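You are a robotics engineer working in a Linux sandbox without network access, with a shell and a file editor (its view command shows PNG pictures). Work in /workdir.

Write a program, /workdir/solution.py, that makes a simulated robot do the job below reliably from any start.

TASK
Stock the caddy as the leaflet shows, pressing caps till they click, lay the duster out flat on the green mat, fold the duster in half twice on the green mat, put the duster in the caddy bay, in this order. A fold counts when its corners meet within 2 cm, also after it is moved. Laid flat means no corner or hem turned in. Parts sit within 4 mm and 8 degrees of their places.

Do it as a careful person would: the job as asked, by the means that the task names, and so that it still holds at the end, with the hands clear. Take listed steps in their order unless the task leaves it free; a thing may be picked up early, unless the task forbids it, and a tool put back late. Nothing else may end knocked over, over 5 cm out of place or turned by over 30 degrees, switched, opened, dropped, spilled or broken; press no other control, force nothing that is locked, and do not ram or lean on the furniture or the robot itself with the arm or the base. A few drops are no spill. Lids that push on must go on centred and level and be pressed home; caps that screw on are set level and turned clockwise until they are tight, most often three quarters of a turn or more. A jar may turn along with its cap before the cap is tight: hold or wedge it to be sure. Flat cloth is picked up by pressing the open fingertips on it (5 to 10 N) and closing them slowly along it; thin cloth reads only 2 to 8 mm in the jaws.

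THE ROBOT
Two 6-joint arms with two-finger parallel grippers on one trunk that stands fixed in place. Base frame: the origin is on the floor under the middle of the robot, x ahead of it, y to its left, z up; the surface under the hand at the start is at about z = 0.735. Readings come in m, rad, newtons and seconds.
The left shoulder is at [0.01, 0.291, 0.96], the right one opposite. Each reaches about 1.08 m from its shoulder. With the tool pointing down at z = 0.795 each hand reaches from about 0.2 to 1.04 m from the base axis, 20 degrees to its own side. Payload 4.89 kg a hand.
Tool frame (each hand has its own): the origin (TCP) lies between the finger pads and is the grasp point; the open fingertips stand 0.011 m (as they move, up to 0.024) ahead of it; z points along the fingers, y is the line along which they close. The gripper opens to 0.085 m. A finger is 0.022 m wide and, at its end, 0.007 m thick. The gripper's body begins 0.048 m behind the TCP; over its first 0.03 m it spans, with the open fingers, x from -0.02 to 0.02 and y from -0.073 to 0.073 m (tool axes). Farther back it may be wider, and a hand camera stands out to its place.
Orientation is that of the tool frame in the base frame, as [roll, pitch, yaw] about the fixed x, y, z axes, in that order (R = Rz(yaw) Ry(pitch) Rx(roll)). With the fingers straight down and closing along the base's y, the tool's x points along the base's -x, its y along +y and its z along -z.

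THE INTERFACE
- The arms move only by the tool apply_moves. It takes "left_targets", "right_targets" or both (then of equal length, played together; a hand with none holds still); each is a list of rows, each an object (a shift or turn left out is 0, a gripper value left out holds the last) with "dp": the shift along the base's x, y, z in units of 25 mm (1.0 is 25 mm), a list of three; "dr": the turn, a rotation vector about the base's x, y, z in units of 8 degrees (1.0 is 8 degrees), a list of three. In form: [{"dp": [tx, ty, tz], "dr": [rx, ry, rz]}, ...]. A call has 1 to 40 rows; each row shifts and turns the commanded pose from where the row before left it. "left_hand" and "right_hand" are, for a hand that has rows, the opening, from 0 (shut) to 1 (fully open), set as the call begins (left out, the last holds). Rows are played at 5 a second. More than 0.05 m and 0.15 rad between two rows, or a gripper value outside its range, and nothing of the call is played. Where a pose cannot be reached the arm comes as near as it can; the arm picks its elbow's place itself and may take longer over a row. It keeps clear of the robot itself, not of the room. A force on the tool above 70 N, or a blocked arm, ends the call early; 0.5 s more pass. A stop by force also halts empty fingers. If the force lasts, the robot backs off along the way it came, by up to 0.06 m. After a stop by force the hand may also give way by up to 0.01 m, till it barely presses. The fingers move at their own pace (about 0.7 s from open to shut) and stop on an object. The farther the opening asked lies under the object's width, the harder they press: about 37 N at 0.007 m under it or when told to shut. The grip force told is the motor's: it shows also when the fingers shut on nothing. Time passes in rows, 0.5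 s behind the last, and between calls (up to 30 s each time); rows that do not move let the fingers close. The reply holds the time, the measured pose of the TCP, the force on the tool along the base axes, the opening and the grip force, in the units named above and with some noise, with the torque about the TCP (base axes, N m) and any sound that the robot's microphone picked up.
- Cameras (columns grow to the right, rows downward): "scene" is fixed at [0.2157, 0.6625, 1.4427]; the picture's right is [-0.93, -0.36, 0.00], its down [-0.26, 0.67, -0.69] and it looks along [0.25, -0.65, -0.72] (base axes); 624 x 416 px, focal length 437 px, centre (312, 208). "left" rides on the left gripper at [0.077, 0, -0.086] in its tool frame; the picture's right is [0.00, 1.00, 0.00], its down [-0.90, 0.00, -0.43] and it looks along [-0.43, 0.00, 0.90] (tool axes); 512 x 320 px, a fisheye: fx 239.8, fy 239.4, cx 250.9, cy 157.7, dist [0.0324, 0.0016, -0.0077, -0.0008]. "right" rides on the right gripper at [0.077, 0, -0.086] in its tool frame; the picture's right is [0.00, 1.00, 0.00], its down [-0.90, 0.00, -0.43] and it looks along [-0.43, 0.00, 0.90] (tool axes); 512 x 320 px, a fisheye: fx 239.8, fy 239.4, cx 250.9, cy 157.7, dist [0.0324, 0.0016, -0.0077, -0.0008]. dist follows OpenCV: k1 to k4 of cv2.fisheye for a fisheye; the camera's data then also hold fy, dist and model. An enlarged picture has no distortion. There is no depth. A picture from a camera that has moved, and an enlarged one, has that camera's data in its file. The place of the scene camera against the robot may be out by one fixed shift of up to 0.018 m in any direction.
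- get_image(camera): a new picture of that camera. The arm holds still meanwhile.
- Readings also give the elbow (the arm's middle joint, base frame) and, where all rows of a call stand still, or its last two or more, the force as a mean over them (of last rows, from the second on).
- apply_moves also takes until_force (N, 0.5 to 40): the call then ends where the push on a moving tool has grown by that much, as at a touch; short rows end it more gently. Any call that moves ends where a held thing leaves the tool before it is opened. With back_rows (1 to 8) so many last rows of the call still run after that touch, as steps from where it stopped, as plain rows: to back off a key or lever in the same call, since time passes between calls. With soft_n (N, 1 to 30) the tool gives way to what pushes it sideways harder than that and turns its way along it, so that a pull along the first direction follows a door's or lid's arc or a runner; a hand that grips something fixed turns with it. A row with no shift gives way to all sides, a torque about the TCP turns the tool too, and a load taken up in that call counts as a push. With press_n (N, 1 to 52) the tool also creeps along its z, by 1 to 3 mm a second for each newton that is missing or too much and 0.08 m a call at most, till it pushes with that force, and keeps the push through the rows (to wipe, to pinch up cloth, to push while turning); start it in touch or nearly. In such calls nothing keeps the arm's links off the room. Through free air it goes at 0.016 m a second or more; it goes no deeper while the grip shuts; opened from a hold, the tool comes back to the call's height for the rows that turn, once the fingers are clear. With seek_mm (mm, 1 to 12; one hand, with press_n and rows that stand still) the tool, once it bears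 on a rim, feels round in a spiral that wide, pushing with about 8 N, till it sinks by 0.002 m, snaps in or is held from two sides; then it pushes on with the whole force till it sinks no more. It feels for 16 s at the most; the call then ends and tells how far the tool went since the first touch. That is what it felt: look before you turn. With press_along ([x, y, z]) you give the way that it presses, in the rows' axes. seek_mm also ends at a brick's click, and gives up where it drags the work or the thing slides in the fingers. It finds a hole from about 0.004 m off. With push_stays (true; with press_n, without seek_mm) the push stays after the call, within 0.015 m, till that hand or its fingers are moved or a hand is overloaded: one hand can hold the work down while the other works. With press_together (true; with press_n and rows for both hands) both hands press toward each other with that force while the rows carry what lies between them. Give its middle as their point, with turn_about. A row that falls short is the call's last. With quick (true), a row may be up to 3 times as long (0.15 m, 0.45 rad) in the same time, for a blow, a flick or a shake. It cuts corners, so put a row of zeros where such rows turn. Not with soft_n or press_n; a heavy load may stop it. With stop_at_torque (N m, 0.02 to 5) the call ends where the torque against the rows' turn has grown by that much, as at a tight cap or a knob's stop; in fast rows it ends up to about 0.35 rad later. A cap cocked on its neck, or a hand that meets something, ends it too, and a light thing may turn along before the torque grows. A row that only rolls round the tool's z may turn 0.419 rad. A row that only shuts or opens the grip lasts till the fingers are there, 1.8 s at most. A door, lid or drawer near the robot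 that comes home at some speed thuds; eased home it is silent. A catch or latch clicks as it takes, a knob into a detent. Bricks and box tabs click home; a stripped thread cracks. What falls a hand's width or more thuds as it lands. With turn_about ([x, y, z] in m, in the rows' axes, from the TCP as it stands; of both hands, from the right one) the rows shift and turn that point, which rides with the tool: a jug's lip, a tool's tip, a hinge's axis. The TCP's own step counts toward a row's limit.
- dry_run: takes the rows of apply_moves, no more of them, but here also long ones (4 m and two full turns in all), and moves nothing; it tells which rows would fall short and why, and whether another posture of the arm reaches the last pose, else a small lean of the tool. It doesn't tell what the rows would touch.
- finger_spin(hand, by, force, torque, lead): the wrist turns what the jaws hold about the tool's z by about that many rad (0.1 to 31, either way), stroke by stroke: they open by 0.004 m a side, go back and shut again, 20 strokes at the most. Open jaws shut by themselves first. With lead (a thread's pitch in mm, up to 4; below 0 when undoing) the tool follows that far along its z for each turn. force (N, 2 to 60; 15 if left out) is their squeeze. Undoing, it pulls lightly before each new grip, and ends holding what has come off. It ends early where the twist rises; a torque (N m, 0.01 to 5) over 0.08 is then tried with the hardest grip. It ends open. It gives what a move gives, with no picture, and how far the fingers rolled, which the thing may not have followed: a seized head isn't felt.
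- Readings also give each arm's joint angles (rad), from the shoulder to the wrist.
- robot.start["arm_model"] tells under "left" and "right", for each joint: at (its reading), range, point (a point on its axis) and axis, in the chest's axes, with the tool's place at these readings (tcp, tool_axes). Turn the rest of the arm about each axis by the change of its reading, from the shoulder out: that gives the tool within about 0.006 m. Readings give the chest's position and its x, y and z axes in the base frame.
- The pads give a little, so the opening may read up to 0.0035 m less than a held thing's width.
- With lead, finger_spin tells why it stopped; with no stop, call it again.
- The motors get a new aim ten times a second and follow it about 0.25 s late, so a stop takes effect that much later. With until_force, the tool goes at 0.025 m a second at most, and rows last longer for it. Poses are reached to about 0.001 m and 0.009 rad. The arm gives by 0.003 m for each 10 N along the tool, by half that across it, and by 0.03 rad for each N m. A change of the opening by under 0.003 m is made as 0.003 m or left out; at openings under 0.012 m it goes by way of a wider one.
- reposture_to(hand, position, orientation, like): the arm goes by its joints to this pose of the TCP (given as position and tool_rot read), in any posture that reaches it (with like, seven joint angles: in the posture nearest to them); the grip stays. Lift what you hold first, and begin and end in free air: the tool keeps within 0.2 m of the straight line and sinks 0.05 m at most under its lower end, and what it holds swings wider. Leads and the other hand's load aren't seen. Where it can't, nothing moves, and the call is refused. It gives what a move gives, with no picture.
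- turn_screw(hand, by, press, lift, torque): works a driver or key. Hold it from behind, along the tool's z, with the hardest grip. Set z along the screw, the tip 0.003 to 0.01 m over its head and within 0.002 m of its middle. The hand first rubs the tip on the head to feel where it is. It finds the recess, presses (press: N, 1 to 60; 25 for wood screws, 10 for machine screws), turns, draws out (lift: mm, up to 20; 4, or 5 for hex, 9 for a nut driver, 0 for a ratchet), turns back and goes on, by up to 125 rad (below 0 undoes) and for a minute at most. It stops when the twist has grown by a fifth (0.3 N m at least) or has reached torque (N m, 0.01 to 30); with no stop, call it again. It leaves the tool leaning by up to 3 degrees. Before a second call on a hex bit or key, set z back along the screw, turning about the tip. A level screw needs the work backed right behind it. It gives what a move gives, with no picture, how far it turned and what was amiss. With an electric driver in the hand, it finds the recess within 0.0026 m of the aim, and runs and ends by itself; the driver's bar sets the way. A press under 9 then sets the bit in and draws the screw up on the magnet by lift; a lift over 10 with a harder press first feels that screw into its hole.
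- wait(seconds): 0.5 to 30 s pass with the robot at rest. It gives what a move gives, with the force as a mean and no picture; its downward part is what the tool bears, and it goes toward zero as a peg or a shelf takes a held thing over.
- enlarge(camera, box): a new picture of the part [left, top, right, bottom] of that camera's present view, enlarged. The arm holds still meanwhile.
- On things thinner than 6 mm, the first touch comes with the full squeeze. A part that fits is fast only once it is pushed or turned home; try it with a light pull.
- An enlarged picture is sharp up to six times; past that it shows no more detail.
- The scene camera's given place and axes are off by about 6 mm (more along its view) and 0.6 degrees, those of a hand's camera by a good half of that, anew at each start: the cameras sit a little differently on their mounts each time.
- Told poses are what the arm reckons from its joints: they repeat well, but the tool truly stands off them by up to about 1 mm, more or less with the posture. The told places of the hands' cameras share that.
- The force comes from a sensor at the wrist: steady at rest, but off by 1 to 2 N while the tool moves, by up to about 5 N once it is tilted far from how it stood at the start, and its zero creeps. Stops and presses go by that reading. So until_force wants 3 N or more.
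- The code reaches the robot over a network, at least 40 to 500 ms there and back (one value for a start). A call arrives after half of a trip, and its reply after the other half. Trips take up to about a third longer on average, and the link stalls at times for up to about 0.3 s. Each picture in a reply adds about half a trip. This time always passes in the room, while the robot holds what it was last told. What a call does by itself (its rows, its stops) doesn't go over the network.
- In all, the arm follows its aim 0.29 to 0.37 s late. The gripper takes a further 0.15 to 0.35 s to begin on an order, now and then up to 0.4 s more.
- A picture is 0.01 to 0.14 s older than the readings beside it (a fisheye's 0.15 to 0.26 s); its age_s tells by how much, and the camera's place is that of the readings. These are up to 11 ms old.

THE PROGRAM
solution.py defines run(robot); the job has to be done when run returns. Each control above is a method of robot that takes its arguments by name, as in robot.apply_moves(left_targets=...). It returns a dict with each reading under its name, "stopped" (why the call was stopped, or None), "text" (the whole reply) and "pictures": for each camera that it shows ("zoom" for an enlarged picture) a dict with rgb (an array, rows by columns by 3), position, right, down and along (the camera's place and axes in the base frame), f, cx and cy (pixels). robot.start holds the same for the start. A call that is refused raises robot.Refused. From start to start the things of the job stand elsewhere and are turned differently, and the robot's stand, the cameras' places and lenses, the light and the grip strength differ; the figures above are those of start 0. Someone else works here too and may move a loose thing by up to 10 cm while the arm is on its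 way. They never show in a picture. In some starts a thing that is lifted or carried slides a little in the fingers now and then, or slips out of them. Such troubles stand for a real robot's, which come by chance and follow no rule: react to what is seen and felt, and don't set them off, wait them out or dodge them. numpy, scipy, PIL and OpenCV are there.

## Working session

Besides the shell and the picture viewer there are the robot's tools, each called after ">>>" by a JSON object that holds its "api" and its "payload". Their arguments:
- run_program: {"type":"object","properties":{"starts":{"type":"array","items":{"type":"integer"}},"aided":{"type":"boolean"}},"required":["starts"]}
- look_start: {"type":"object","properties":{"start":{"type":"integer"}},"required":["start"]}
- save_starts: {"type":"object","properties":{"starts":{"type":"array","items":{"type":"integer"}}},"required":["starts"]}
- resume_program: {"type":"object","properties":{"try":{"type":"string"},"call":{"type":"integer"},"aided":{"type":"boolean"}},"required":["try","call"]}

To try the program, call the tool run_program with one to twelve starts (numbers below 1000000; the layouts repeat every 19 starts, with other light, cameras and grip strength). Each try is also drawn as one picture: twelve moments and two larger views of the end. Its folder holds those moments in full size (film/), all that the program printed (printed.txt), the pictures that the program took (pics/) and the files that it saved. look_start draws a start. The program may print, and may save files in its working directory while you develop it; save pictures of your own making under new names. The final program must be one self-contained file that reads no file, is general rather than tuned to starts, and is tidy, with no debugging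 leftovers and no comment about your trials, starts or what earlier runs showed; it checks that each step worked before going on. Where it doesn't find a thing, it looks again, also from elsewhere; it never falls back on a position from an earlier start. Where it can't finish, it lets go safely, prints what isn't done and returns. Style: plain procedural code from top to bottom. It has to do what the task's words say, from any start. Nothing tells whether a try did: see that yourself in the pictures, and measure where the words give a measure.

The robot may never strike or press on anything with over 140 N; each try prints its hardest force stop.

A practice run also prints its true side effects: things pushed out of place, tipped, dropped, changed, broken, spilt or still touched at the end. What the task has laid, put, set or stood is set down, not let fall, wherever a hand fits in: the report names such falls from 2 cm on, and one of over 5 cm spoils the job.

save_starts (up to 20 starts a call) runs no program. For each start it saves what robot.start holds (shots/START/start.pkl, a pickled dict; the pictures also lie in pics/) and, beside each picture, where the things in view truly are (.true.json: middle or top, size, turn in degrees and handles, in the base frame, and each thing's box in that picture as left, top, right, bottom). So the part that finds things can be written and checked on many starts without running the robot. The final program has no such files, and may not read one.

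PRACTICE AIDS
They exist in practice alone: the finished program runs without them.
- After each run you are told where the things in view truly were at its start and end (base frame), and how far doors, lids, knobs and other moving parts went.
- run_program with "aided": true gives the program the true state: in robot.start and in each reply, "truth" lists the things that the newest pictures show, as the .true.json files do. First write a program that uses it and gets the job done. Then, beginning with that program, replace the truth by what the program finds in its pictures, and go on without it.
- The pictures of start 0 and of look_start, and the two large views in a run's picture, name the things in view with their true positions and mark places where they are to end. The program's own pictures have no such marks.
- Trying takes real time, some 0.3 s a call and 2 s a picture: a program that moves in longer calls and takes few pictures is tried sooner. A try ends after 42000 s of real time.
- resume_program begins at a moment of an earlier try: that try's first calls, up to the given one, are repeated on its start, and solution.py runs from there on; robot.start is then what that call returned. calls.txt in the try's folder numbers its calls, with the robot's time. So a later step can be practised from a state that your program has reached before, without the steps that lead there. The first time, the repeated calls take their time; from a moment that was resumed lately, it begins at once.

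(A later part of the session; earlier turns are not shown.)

View /workdir/v/b.png

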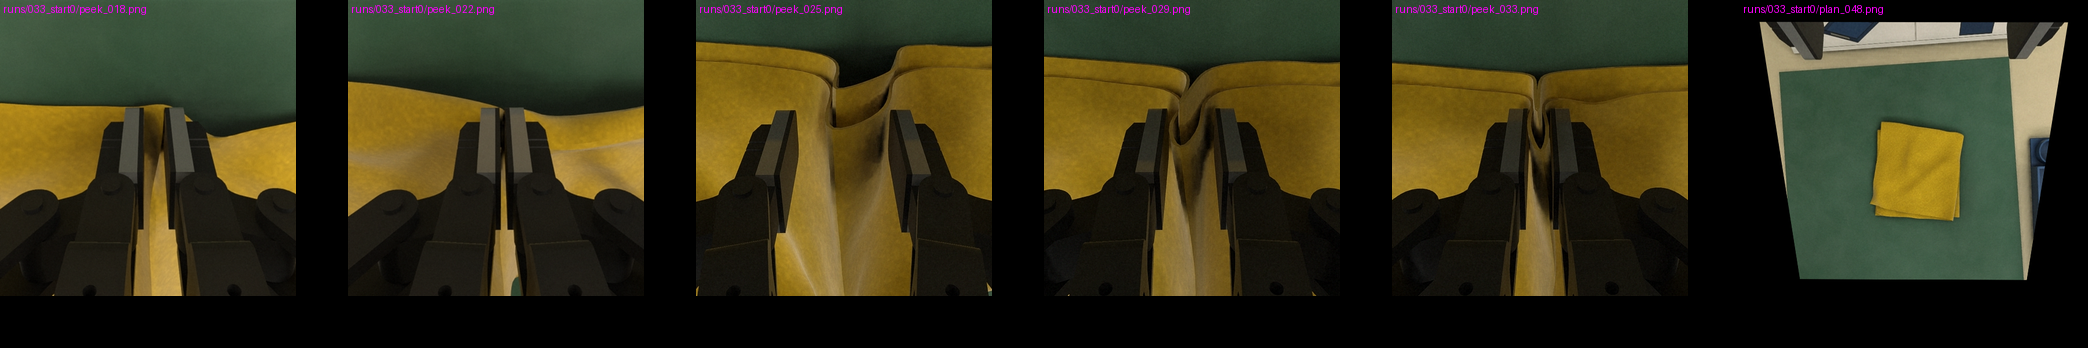

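```bash
cd /workdir; ls; wc -l src/*.py
```

```text
__pycache__
build.py
cal.py
colstat.py
crop.py
devlib.py
hv.py
lg.sh
log.txt
mont.py
mounts.pkl
mv.py
pics
prof.py
runs
shots
solution.py
src
start0
t_find.py
truth.py
two.sh
v
vw.py
   57 src/dev_head.py
   30 src/m_data.py
    1 src/m_none.py
   30 src/m_pics.py
   10 src/m_spread.py
    8 src/m_stock.py
   25 src/m_tent.py
   19 src/m_x.py
  323 src/old_air.py
  341 src/p1_base.py
  609 src/p2_parts.py
  298 src/p3_cloth.py
   93 src/p4_fold.py
   27 src/x_head.py
 1871 total
```

```bash
cd /workdir; cat src/p1_base.py
```

```text
"""Stock the cleaning caddy, spread the duster, fold it twice and put it in the caddy bay.

A hand's pose is six numbers: the TCP (x, y, z), the yaw of the tool, and its lean, a level
vector that points where the fingers point and is as long as their angle from straight down.
"""
import cv2
import numpy as np
from scipy import ndimage
from scipy.optimize import least_squares
from scipy.spatial import ConvexHull
from scipy.spatial.transform import Rotation

TABLE = 0.735
OPEN = 0.085
CLEAR = 0.93
UP = np.array([0.0, 0.0, 1.0])
SIDE = {"left": 1, "right": -1}
OTHER = {"left": "right", "right": "left"}
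DOWN = np.diag([-1.0, 1.0, -1.0])
LENS = np.array([0.077, 0.0, -0.086])
LENS_AXES = np.array([[0.0, -0.903, -0.43], [1.0, 0.0, 0.0], [0.0, -0.43, 0.903]])

# Hue from and to, in degrees, and the least and most saturation.
PAINTS = {"red": (345, 17, 0.45, 2), "orange": (17, 30, 0.62, 2), "brown": (25, 41, 0.42, 0.75),
          "yellow": (38, 64, 0.55, 2), "green": (78, 122, 0.40, 2), "mat": (112, 160, 0.17, 0.45),
          "teal": (160, 198, 0.25, 2), "blue": (198, 240, 0.20, 2)}

bot = {}


# ---------------------------------------------------------------- geometry

def heading(angle):
    return np.array([np.cos(angle), np.sin(angle), 0.0])


def bearing(vector):
    return np.arctan2(vector[1], vector[0])


def spin(angle):
    return Rotation.from_rotvec([0.0, 0.0, angle]).as_matrix()


def wrap(angle, period=2 * np.pi):
    return (angle + period / 2) % period - period / 2


def length(vector):
    return np.linalg.norm(vector, axis=-1)


def unit(vector):
    return vector / (length(vector)[..., None] + 1e-12)


def at_height(point, z):
    return np.array([point[0], point[1], z])


def pose(point, yaw=0.0, lean=0.0, toward=None):
    """The fingers lean toward the bearing given, or else away from the hand's camera."""
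    way = heading(yaw if toward is None else toward)
    return np.array([*point, yaw, lean * way[0], lean * way[1]])


def shifted(start, shift):
    return start + np.array([*shift, 0.0, 0.0, 0.0])


def raised(where, z):
    return np.array([where[0], where[1], z, *where[3:]])


def tool_axes(where):
    return Rotation.from_rotvec([where[5], -where[4], 0.0]).as_matrix() @ spin(where[3]) @ DOWN


def fingertips(where):
    return where[:3] + 0.024 * tool_axes(where)[:, 2]


def on_tips(point, yaw, lean):
    """The pose at which the shut fingertips are at the point."""
    where = np.array([0.0, 0.0, 0.0, yaw, lean[0], lean[1]])
    return shifted(where, point - fingertips(where))


# ---------------------------------------------------------------- readings and moves

def here(hand):
    now = bot["now"]
    axes = Rotation.from_euler("xyz", now[hand + "_tool_rot"]).as_matrix()
    lean = unit(axes[:2, 2]) * np.arccos(np.clip(-axes[2, 2], -1, 1))
    twist = Rotation.from_rotvec([lean[1], -lean[0], 0.0]).as_matrix().T @ axes @ DOWN
    joints = now[hand + "_joint angles"]
    wound = SIDE[hand] * (joints[6] - joints[0])
    return np.array([*now[hand + "_position"], wound + wrap(bearing(twist[:, 0]) - wound), *lean])


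def gap(hand):
    return bot["now"][hand + "_gripper_width"]


def force(hand):
    return np.array(bot["now"][hand + "_force"])


def easy_yaw(hand, point):
    """The yaw at which the wrist stands in the middle of its range."""
    reach = point[:2] - shoulder(hand)[:2]
    return bearing(reach) + SIDE[hand] * np.arcsin(min(1.0, 0.13 / length(reach)))


def rows_through(start, path):
    rows = []
    for before, after in zip([start, *path], path):
        turn = Rotation.from_matrix(tool_axes(after) @ tool_axes(before).T).as_rotvec()
        rows.append({"dp": ((after[:3] - before[:3]) / 0.025).tolist(),
                     "dr": (turn / np.radians(8)).tolist()})
    return rows


def play(paths, jaws=None, **options):
    """Run the hands through lists of poses; returns why they were stopped, or None."""
    rows = {hand: rows_through(here(hand), path) for hand, path in paths.items()}
    for hand, opening in (jaws or {}).items():
        options[hand + "_hand"] = float(np.clip(opening / OPEN, 0, 1))
    count = len(next(iter(rows.values())))
    calls = -(-count // 40)
    for k in range(calls):
        part = slice(k * count // calls, (k + 1) * count // calls)
        targets = {hand + "_targets": rows[hand][part] for hand in rows}
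        bot["now"] = bot["robot"].apply_moves(**targets, **options)
        bot["clicks"] += sum(line.startswith("heard") and ("snap" in line or "click" in line)
                             for line in bot["now"]["text"].splitlines())
        stopped = bot["now"]["stopped"]
        if stopped and ("passed its limit" in stopped or "blocked" in stopped):
            raise RuntimeError("an arm ran into something")
        if stopped:
            return stopped
    return None


def line(starts, goals, step=0.045, turn=0.13, ease=0.0):
    """Straight paths of equal length; ease, up to 1, softens their start and end."""
    need = max(max(length(goals[h][:3] - starts[h][:3]) / step,
                   (abs(goals[h][3] - starts[h][3]) + length(goals[h][4:] - starts[h][4:])) / turn)
               for h in goals)
    count = max(1, int(np.ceil(need * (1 + ease))))
    share = np.arange(1, count + 1) / count
    share = share - ease * np.sin(2 * np.pi * share) / (2 * np.pi)
    return {h: [starts[h] + s * (goals[h] - starts[h]) for s in share] for h in goals}


def route(stops, **pace):
    """One path through several sets of goals."""
    starts = {hand: here(hand) for hand in stops[0]}
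    paths = {hand: [] for hand in starts}
    for goals in stops:
        for hand, part in line(starts, goals, **pace).items():
            paths[hand] += part
        starts = goals
    return paths


def move(*stops, jaws=None, **pace):
    """Go through the goals; False if something left the fingers on the way."""
    if play(route(stops, **pace), jaws):
        return False
    for _ in range(2):
        if max(length(here(hand)[:3] - goal[:3]) for hand, goal in stops[-1].items()) < 0.015:
            return True
        play(route(stops[-1:], step=0.02))
    raise RuntimeError("a hand can't get to where it is needed")


def short_hands(*stops):
    paths = route(stops, step=0.25, turn=0.6)
    targets = {hand + "_targets": rows_through(here(hand), paths[hand]) for hand in paths}
    text = bot["robot"].dry_run(**targets)["text"]
    if "every row is in reach" in text:
        return []
    return [hand for hand in paths if hand + " hand would" in text] or list(paths)


def reachable(*stops):
    return not short_hands(*stops)


def shoulder(hand):
    return np.array([0.06, 0.42 * SIDE[hand], 0.96])


def eased(hand, where, level_pads):
    """The pose leaning a little more, so that a far wrist comes nearer and one at the body moves off."""
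    wrist = where[:3] - 0.26 * tool_axes(where)[:, 2]
    change = np.zeros(3)
    if length(wrist - shoulder(hand)) > 0.80:
        change = unit(at_height(wrist - shoulder(hand), 0.0))
    elif wrist[0] < 0.36:
        change = heading(np.pi)
    if level_pads:
        change = heading(where[3]) * np.sign(change @ heading(where[3]))
    return on_tips(fingertips(where), where[3], where[4:] + 0.1 * change[:2])


def within_reach(*stops, level_pads=False):
    """The goals, with the hands leaning as they must to get there; None if no lean will do."""
    for _ in range(5 if level_pads else 9):
        short = short_hands(*stops)
        if not short:
            return stops
        stops = [{hand: eased(hand, where, level_pads) if hand in short else where for hand, where in goals.items()}
                 for goals in stops]
    return None


def stay(hands, rows=2, jaws=None, **options):
    return play({hand: [here(hand)] * rows for hand in hands}, jaws, **options)


def set_jaws(jaws):
    stay(list(jaws), 2, jaws)


def feel(goals, newtons, step=0.005):
    """Creep toward the goals; True if something was met on the way."""
    return play(route([goals], step=step), until_force=newtons) is not None


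def parked(hand):
    return pose([0.46, 0.50 * SIDE[hand] + 0.08, 1.10])


def park(*hands):
    """Rise clear of everything on the table, then go aside."""
    lifted = {hand: here(hand) for hand in hands}
    for where in lifted.values():
        where[2] = max(where[2], 0.95)
    move(lifted, {hand: parked(hand) for hand in hands})


# ---------------------------------------------------------------- cameras

def corrected(view, mount):
    """The view with its camera shifted and turned by mount, in the tool's axes."""
    told = np.array([view["right"], view["down"], view["along"]]).T
    return dict(view, origin=view["position"] + view["tool"] @ mount[:3],
                axes=Rotation.from_rotvec(view["tool"] @ mount[3:]).as_matrix() @ told)


def project(view, points):
    x, y, z = np.moveaxis((points - view["origin"]) @ view["axes"], -1, 0)
    if view.get("model") != "fisheye":
        z = np.maximum(z, 1e-4)
        return np.stack([view["cx"] + view["f"] * x / z, view["cy"] + view["f"] * y / z], -1)
    off = np.hypot(x, y) + 1e-12
    angle = np.arctan2(off, z)
    scale = angle * np.polyval([*view["dist"][::-1], 1.0], angle ** 2) / off
    return np.stack([view["cx"] + view["f"] * x * scale, view["cy"] + view["fy"] * y * scale], -1)


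def look(hand, point, size):
    """An enlarged picture of a field of that size round the point."""
    where = here(hand)
    axes = tool_axes(where)
    lens = dict(bot["lens"][hand], origin=where[:3] + axes @ LENS, axes=axes @ LENS_AXES)
    half = min(158.0, lens["f"] * np.arctan(size / 2 / length(point - lens["origin"])))
    u, v = np.clip(project(lens, point), half, np.array([512, 320]) - half)
    box = [float(edge) for edge in (u - half, v - half, u + half, v + half)]
    picture = bot["robot"].enlarge(camera=hand, box=box)["pictures"]["zoom"]
    view = dict(picture, tool=axes, size=size, colour=picture["rgb"].astype(np.float32) * bot["balance"][hand])
    log_view(view)
    return corrected(view, bot["mount"][hand])


def viewpoint(point, distance, yaw=0.0, slant=0.0, toward=None):
    """The pose from which the camera sees the point clear of the fingers, at that slant from above."""
    where = pose([0.0, 0.0, 0.0], yaw, slant, toward)
    where[4:] -= 0.15 * heading(yaw)[:2]
    where[:3] = point - tool_axes(where) @ (LENS + distance * np.array([-np.sin(0.15), 0.0, np.cos(0.15)]))
    return where


def go_and_face(hand, point, distance, yaw=0.0, slant=0.0, toward=None):
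    """Rise, and go to that viewpoint or one like it that is in reach."""
    risen = raised(here(hand), max(CLEAR, here(hand)[2]))
    goals = [viewpoint(point, distance, yaw + turn, slant * share, toward)
             for share in (1.0, 0.6) for turn in (0.0, 0.7, -0.7, 1.4, -1.4)]
    goals += [viewpoint(point, distance, yaw, slant + more) for more in (0.3, 0.6)]
    goal = next((goal for goal in goals if reachable({hand: risen}, {hand: goal})), None)
    if goal is not None:
        move({hand: risen}, {hand: goal})
        stay([hand], 1)


def look_from(hand, point, distance, yaw=0.0, slant=0.0, toward=None, field=0.74):
    """A picture from that viewpoint; field is its size as a share of the distance."""
    go_and_face(hand, point, distance, yaw, slant, toward)
    return look(hand, point, field * distance)


def sample(image, pixels):
    pixels = pixels.astype(np.float32)
    return cv2.remap(image, pixels[..., 0], pixels[..., 1], cv2.INTER_LINEAR)


def plan_view(view, centre, half, z, cell=0.001):
    """The picture laid out on a level plane: its colours, and the place of each cell."""
    steps = np.arange(half, -half, -cell)
    x, y = np.meshgrid(centre[0] + steps, centre[1] + steps, indexing="ij")
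    places = np.stack([x, y, np.full_like(x, z)], -1)
    return sample(view["colour"], project(view, places)), places


def tint(colour):
    """Hue in degrees, saturation from 0 to 1, and brightness."""
    soft = cv2.GaussianBlur(colour, (3, 3), 0)
    return np.moveaxis(cv2.cvtColor(soft, cv2.COLOR_RGB2HSV), -1, 0)


def paint(colour, name):
    hue, saturation, brightness = tint(colour)
    if name == "black":
        return brightness < 0.3 * np.percentile(brightness, 90)
    hue_from, hue_to, least, most = PAINTS[name]
    return ((hue - hue_from) % 360 < (hue_to - hue_from) % 360) & (least < saturation) & (saturation < most) & (brightness > 20)


def largest(mask):
    labels, count = ndimage.label(mask)
    if count == 0:
        return mask
    return labels == 1 + np.argmax(np.bincount(labels.ravel())[1:])


def on_level(view, pixel, z):
    """Where the line of sight through a pixel meets that height."""
    ray = view["axes"] @ [pixel[0] - view["cx"], pixel[1] - view["cy"], view["f"]]
    return view["origin"] + ray * (z - view["origin"][2]) / min(ray[2], -1e-6)
```

```bash
cd /workdir; cat src/p3_cloth.py
```

```text
# ---------------------------------------------------------------- seeing the mat and the duster

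CLOTH = 0.296
MAT_TOP = 0.737


def mat_point(along, across, z=MAT_TOP):
    return at_height(bot["mat"]["centre"], z) + spin(bot["mat"]["yaw"]) @ [along, across, 0.0]


def locate_mat():
    for x, y in ((0.55, 0.22), (0.50, 0.05), (0.60, 0.40), (0.40, 0.22)):
        spot = np.array([x, y, MAT_TOP])
        for _ in range(2):
            colour, places = plan_view(look_from("left", spot, 0.55, field=1.15), spot, 0.36, MAT_TOP, 0.002)
            green = largest(ndimage.binary_opening(paint(colour, "mat"), iterations=3))
            log_picture("mat", colour * (1 - 0.5 * green[..., None]))
            if green.sum() < 5000:
                break
            centre, sides, angle = cv2.minAreaRect((places[green][:, :2] * 1000).astype(np.float32))
            spot = at_height(np.array(centre) / 1000, MAT_TOP)
            log("mat", spot.round(3), np.round(sides), round(angle, 1))
            if 385 < min(sides) and max(sides) < 440:
                handy = np.clip([0.52, 0.15, MAT_TOP], spot - [0.035, 0.03, 0.0], spot + [0.02, 0.0, 0.0])
                bot["mat"] = {"middle": spot, "centre": handy, "yaw": wrap(np.radians(angle), np.pi / 2)}
                return
    raise RuntimeError("the green mat is not to be seen")


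def duster_outline(view, centre, z=MAT_TOP + 0.002):
    """The duster's outline on a level plane, anticlockwise with a point every millimetre."""
    colour, places = plan_view(view, centre, 0.30, z)
    mask = ndimage.binary_fill_holes(largest(ndimage.binary_opening(paint(colour, "yellow"), iterations=2)))
    log_picture("plan", colour)
    if mask.sum() < 4000:
        return None
    cells = max(cv2.findContours(mask.astype(np.uint8), cv2.RETR_EXTERNAL, cv2.CHAIN_APPROX_NONE)[0], key=len)[:, 0]
    rim = ndimage.gaussian_filter1d(places[cells[:, 1], cells[:, 0], :2], 1.2, axis=0, mode="wrap")
    if area(rim) < 0:
        rim = rim[::-1]
    rim = np.vstack([rim, rim[:1]])
    run = np.concatenate([[0.0], np.cumsum(length(np.diff(rim, axis=0)))])
    marks = np.arange(0.0, run[-1], 0.001)
    return np.stack([np.interp(marks, run, rim[:, 0]), np.interp(marks, run, rim[:, 1])], -1)


def view_duster():
    """Both hands rise clear, and the left one looks down on the mat; returns the duster's outline."""
    centre = bot["mat"]["centre"]
    move({hand: raised(here(hand), max(0.90, here(hand)[2])) for hand in SIDE},
         {"left": viewpoint(centre, 0.55), "right": parked("right")}, jaws={"left": OPEN})
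    stay(["left"], 1)
    rim = duster_outline(look("left", centre, 0.52), centre)
    log_truth("view", None)
    return rim


def cross(a, b):
    return a[..., 0] * b[..., 1] - a[..., 1] * b[..., 0]


def area(rim):
    return cross(rim, np.roll(rim, -1, axis=0)).sum() / 2


def rim_at(rim, mark):
    return rim[mark % len(rim)]


def stretch_of(rim, first, last):
    return rim_at(rim, np.arange(first, first + (last - first) % len(rim) + 1))


def bulge(points):
    return np.abs(cross(unit(points[-1] - points[0]), points - points[0])).max()


def tip_at(rim, mark):
    """A tip of the outline: its point, its two arms, the angle between them and the way that halves it."""
    back, ahead = (unit(rim_at(rim, mark + 42 * sense) - rim_at(rim, mark + 6 * sense)) for sense in (-1, 1))
    angle = (bearing(back) - bearing(ahead)) % (2 * np.pi)
    return {"mark": mark, "point": rim[mark], "back": back, "ahead": ahead, "angle": angle,
            "inward": heading(bearing(ahead) + angle / 2)[:2]}


def tips_of(rim, arm=28):
    before, after = unit(rim - np.roll(rim, arm, axis=0)), unit(np.roll(rim, -arm, axis=0) - rim)
    turn = np.arctan2(cross(before, after), (before * after).sum(-1))
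    marks = np.flatnonzero((turn > 0.7) & (turn == ndimage.maximum_filter1d(turn, 2 * arm, mode="wrap")))
    return [tip_at(rim, mark) for mark in marks]


def likely_edges(rim):
    """Pairs of tips that may be the two ends of one hem, the likeliest first."""
    found = []
    for first in tips_of(rim):
        for last in tips_of(rim):
            span, along = length(last["point"] - first["point"]), unit(last["point"] - first["point"])
            skews = np.arccos(np.clip([first["ahead"] @ along, -last["back"] @ along], -1, 1))
            oddness = np.abs(np.array([first["angle"], last["angle"]]) - np.pi / 2)
            if 0.21 < span < 0.315 and skews.max() < 0.45 and oddness.min() < 0.35 and oddness.max() < 1.1:
                found.append((skews.sum() + oddness.sum() + 15 * abs(span - CLOTH) + 0.4 * along[1], first, last))
    found.sort(key=lambda entry: entry[0])
    log("edges", [(round(flaw, 2), a["point"].round(2), b["point"].round(2)) for flaw, a, b in found])
    return [(first, last) for _, first, last in found]


def four_corners(rim):
    """The marks of the outline's points nearest the corners of the rectangle round it, anticlockwise."""
    box = cv2.boxPoints(cv2.minAreaRect((rim * 1000).astype(np.float32))) / 1000.0
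    if area(box) < 0:
        box = box[::-1]
    outward = unit(unit(box - np.roll(box, 1, axis=0)) + unit(box - np.roll(box, -1, axis=0)))
    return np.argmax(rim @ outward.T, axis=0)


def lies_flat(rim):
    marks = four_corners(rim)
    edges = [stretch_of(rim, a, b) for a, b in zip(marks, np.roll(marks, -1))]
    spans = [length(edge[-1] - edge[0]) for edge in edges]
    log("flat?", round(area(rim) / CLOTH ** 2, 3), np.round(spans, 3), np.round([bulge(e) for e in edges], 3))
    return (area(rim) > 0.93 * CLOTH ** 2 and min(spans) > CLOTH - 0.022
            and max(bulge(edge) for edge in edges) < 0.016)


# ---------------------------------------------------------------- pinching and laying

def holds_cloth(hand):
    return 0.0006 < gap(hand) < 0.02


def pinch(goals, opening=0.04, layers=1):
    """Press the open fingertips on the cloth at these poses, close them along it by steps, and shut them clear of the table."""
    hands = sorted(goals, reverse=True)
    stops = within_reach({h: raised(goals[h], 0.88) for h in hands}, goals, level_pads=True)
    if not stops:
        return False
    move(*stops, jaws={h: opening for h in hands})
    trace = []
    try:
        for hand in hands:
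            feel({hand: raised(here(hand), 0.752)}, 3)
        for width in np.linspace(opening, 0.006 + 0.004 * layers, 5):
            stay(hands, 2 if width == opening else 1, {h: width for h in hands}, press_n=5)
            trace.append([(round(gap(h) * 1000), round(force(h)[2]), round((here(h)[2] - 0.76) * 1e4)) for h in hands])
    except RuntimeError:
        move({h: shifted(here(h), 0.02 * UP) for h in hands})
        return False
    log("trace", str(list(zip(*trace))).replace(" ", ""))
    move({h: shifted(here(h), 0.004 * UP) for h in hands})
    set_jaws({h: 0.0 for h in hands})
    log("pinched", hands, [gap(h) for h in hands], [round(here(h)[2], 4) for h in hands])
    return all(holds_cloth(h) for h in hands)


def let_go():
    """Open both hands and draw them off the cloth, back along the fingers and then up."""
    set_jaws({hand: max(0.02, gap(hand)) for hand in SIDE})
    away = {hand: shifted(here(hand), [*(-0.04 * unit(here(hand)[4:]) * (length(here(hand)[4:]) > 0.15)), 0.02]) for hand in SIDE}
    play(route([away, {hand: shifted(away[hand], 0.06 * UP) for hand in SIDE}], step=0.015))


def grip_across(spot, way, liked, z=0.772):
    """The pose for a pinch at the spot, with the fingers closing along that way and a yaw near the liked one."""
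    return pose(at_height(spot, z), liked + wrap(bearing(way) + np.pi / 2 - liked, np.pi))


def stretch():
    """Draw the hands apart until the cloth between them is just taut; returns the span between the fingertips."""
    left, right = here("left"), here("right")
    way = unit(left[:3] - right[:3])
    feel({"left": shifted(left, way * (0.45 - length(left[:3] - right[:3])))}, 4)
    span = length(fingertips(here("left")) - fingertips(here("right"))) - 0.006
    log("span", round(span, 3), force("left"), force("right"), gap("left"), gap("right"))
    return span


def pair_poses(along, height, span, yaws, tip=0.42):
    """Both hands side by side over the mat, leaning in toward each other and, by tip, back."""
    return {hand: on_tips(mat_point(along, side * span / 2, MAT_TOP + height), yaws[hand],
                          spin(bot["mat"]["yaw"]) @ [-tip, -side * 0.42, 0.0]) for hand, side in SIDE.items()}


def carry(*stops, **pace):
    """Move what the hands hold through the goals; False if they are out of reach or it slips."""
    stops = within_reach(*stops)
    return bool(stops) and move(*stops, **pace)


def lay_out(twists=(0.0, 0.0)):
    """Both hands hold the duster: lift it, pull it taut and draw it out over the mat from near to far.

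    The left hand has turned by the twists when the duster hangs and when it lies, the right one the other way."""
    left, right = here("left"), here("right")
    span = length((left - right)[:2]) - 0.01
    turn = wrap(bot["mat"]["yaw"] + np.pi / 2 - bearing(left - right))
    hanging, lying = ({"left": left[3] + turn + twist, "right": right[3] + turn - twist} for twist in twists)
    if not carry({h: shifted(here(h), 0.05 * UP) for h in SIDE}, pair_poses(-0.10, 0.33, span, hanging, 0.2), step=0.03, ease=0.5):
        return
    span = stretch()
    log_truth("stretched", "left")
    if holds_cloth("left") and holds_cloth("right") and carry(pair_poses(-0.22, 0.30, span, hanging), step=0.025, ease=1.0):
        stay(list(SIDE), 3)
        carry(pair_poses(-0.12, 0.225, span, hanging), pair_poses(0.075, 0.04, span, lying),
              pair_poses(0.125, 0.014, span, lying), step=0.02)


def trail_out(yaw):
    """Lower the hanging duster while drawing it across the mat; returns the way in which its lowest tip trails."""
    way = unit(mat_point(0.35, 0.94) - mat_point(0.0, 0.0))
    start = here("right")
    for back in (0.0, 0.05, 0.10):
        top, middle, low = (on_tips(mat_point(0.0, 0.0, MAT_TOP + height) + (run - back) * way, yaw, lean * way)
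                            for run, height, lean in ((0.12, 0.385, 0.7), (-0.15, 0.255, 0.5), (-0.24, 0.17, 0.4)))
        risen = pose(at_height(0.7 * start + 0.3 * top, 1.20), (start[3] + yaw) / 2, 0.5, bearing(top[:3] - shoulder("right")))
        stops = within_reach(*({"right": where} for where in (shifted(start, 0.12 * UP), risen, top, middle, low)))
        if stops:
            break
    if stops and move(*stops[:3], step=0.035, ease=0.8):
        stay(["right"], 3)
        log_truth("hangs", "right")
        if move(*stops[3:], step=0.02):
            return way
    return None


def take_trailing_hem():
    """Trail the duster over the mat until a corner shows at its end; the left hand pinches the hem near that."""
    centre = mat_point(0.0, -0.03)
    first = here("right")[3]
    sense = 1 if first < easy_yaw("right", centre) else -1
    for turn in (0.0, 1.4, 2.8):
        move({"left": parked("left")})
        way = trail_out(first + sense * turn)
        rim = None if way is None else duster_outline(look_from("left", centre, 0.42, -0.9, field=0.9), centre)
        log_truth("trails", "right")
        if rim is None:
            return False
        reach = (rim @ way[:2]).max()
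        hems = [(bulge(hem) + 0.02 * abs(tip["angle"] - np.pi / 2) - 0.1 * hem[-1] @ way[:2], tip["mark"] + 55 * sense)
                for tip in tips_of(rim) if tip["point"] @ way[:2] > reach - 0.015 and abs(tip["angle"] - np.pi / 2) < 0.35
                for sense in (-1, 1) for hem in [rim_at(rim, tip["mark"] + sense * np.arange(4, 58))] if bulge(hem) < 0.004]
        log("hems", hems)
        if hems:
            hem = tip_at(rim, min(hems)[1] % len(rim))
            return pinch({"left": grip_across(hem["point"] + 0.017 * hem["inward"], hem["inward"], -0.6)})
    return False


def open_by_trailing(rim, attempt):
    """Hang the duster up by one of its tips, and take it again near the corner that hangs lowest."""
    middle = rim.mean(0)
    tips = sorted(tips_of(rim), key=lambda tip: 0.03 * abs(tip["angle"] - np.pi / 2) - length(tip["point"] - middle)
                  + 0.3 * length(tip["point"] - shoulder("right")[:2]))
    spots = [(tip["point"] + 0.02 * tip["inward"], tip["inward"]) for tip in tips
             if length(tip["point"] - shoulder("right")[:2]) < 0.91][:2] + [(middle, heading(attempt))]
    spot, way = spots[attempt % len(spots)]
    move({"left": parked("left")})
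    if pinch({"right": grip_across(spot, way, easy_yaw("right", spot), 0.80)}) and take_trailing_hem():
        lay_out()


def lay_by_edge(first, last):
    """Take the duster up by both ends of a hem and lay it out; False if the hands can't get at them."""
    along = unit(last["point"] - first["point"])
    turns_over = along @ heading(1.2)[:2] < 0
    tips = dict(zip(SIDE, (first, last) if turns_over else (last, first)))
    facing = bearing(tips["left"]["point"] - tips["right"]["point"]) - np.pi / 2
    opening, inset, slack = bot.get("variant", (0.04, 0.002, 0.012))
    twists = (np.pi / 4, np.pi / 2) if turns_over else (-np.pi / 4, 0.0)
    grips = {hand: grip_across(tip["point"] + (opening / 2 + inset) * tip["inward"], tip["inward"],
                               facing - SIDE[hand] * (np.pi / 2 + twists[0])) for hand, tip in tips.items()}
    log("edge lay", "flip" if turns_over else "same", opening, inset, slack)
    if not within_reach({h: raised(grips[h], 0.88) for h in SIDE}, grips, level_pads=True):
        return False
    if pinch(grips, opening):
        lay_out(twists)
    return True


def spread_duster(rim):
    """Lay the duster flat on the mat; returns its outline."""
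    trailings, before = 0, 0.0
    for attempt in range(12):
        share = area(rim) / CLOTH ** 2
        if not (share > min(0.7, max(0.4, before + 0.03)) and any(lay_by_edge(*edge) for edge in likely_edges(rim))):
            open_by_trailing(rim, trailings)
            trailings, share = trailings + 1, 0.0
        before = share
        log_truth("before release", "left")
        let_go()
        rim = view_duster()
        if rim is None:
            raise RuntimeError("the duster is lost")
        if lies_flat(rim):
            return rim
        log_stop(attempt)
    raise RuntimeError("the duster does not lie flat")
```

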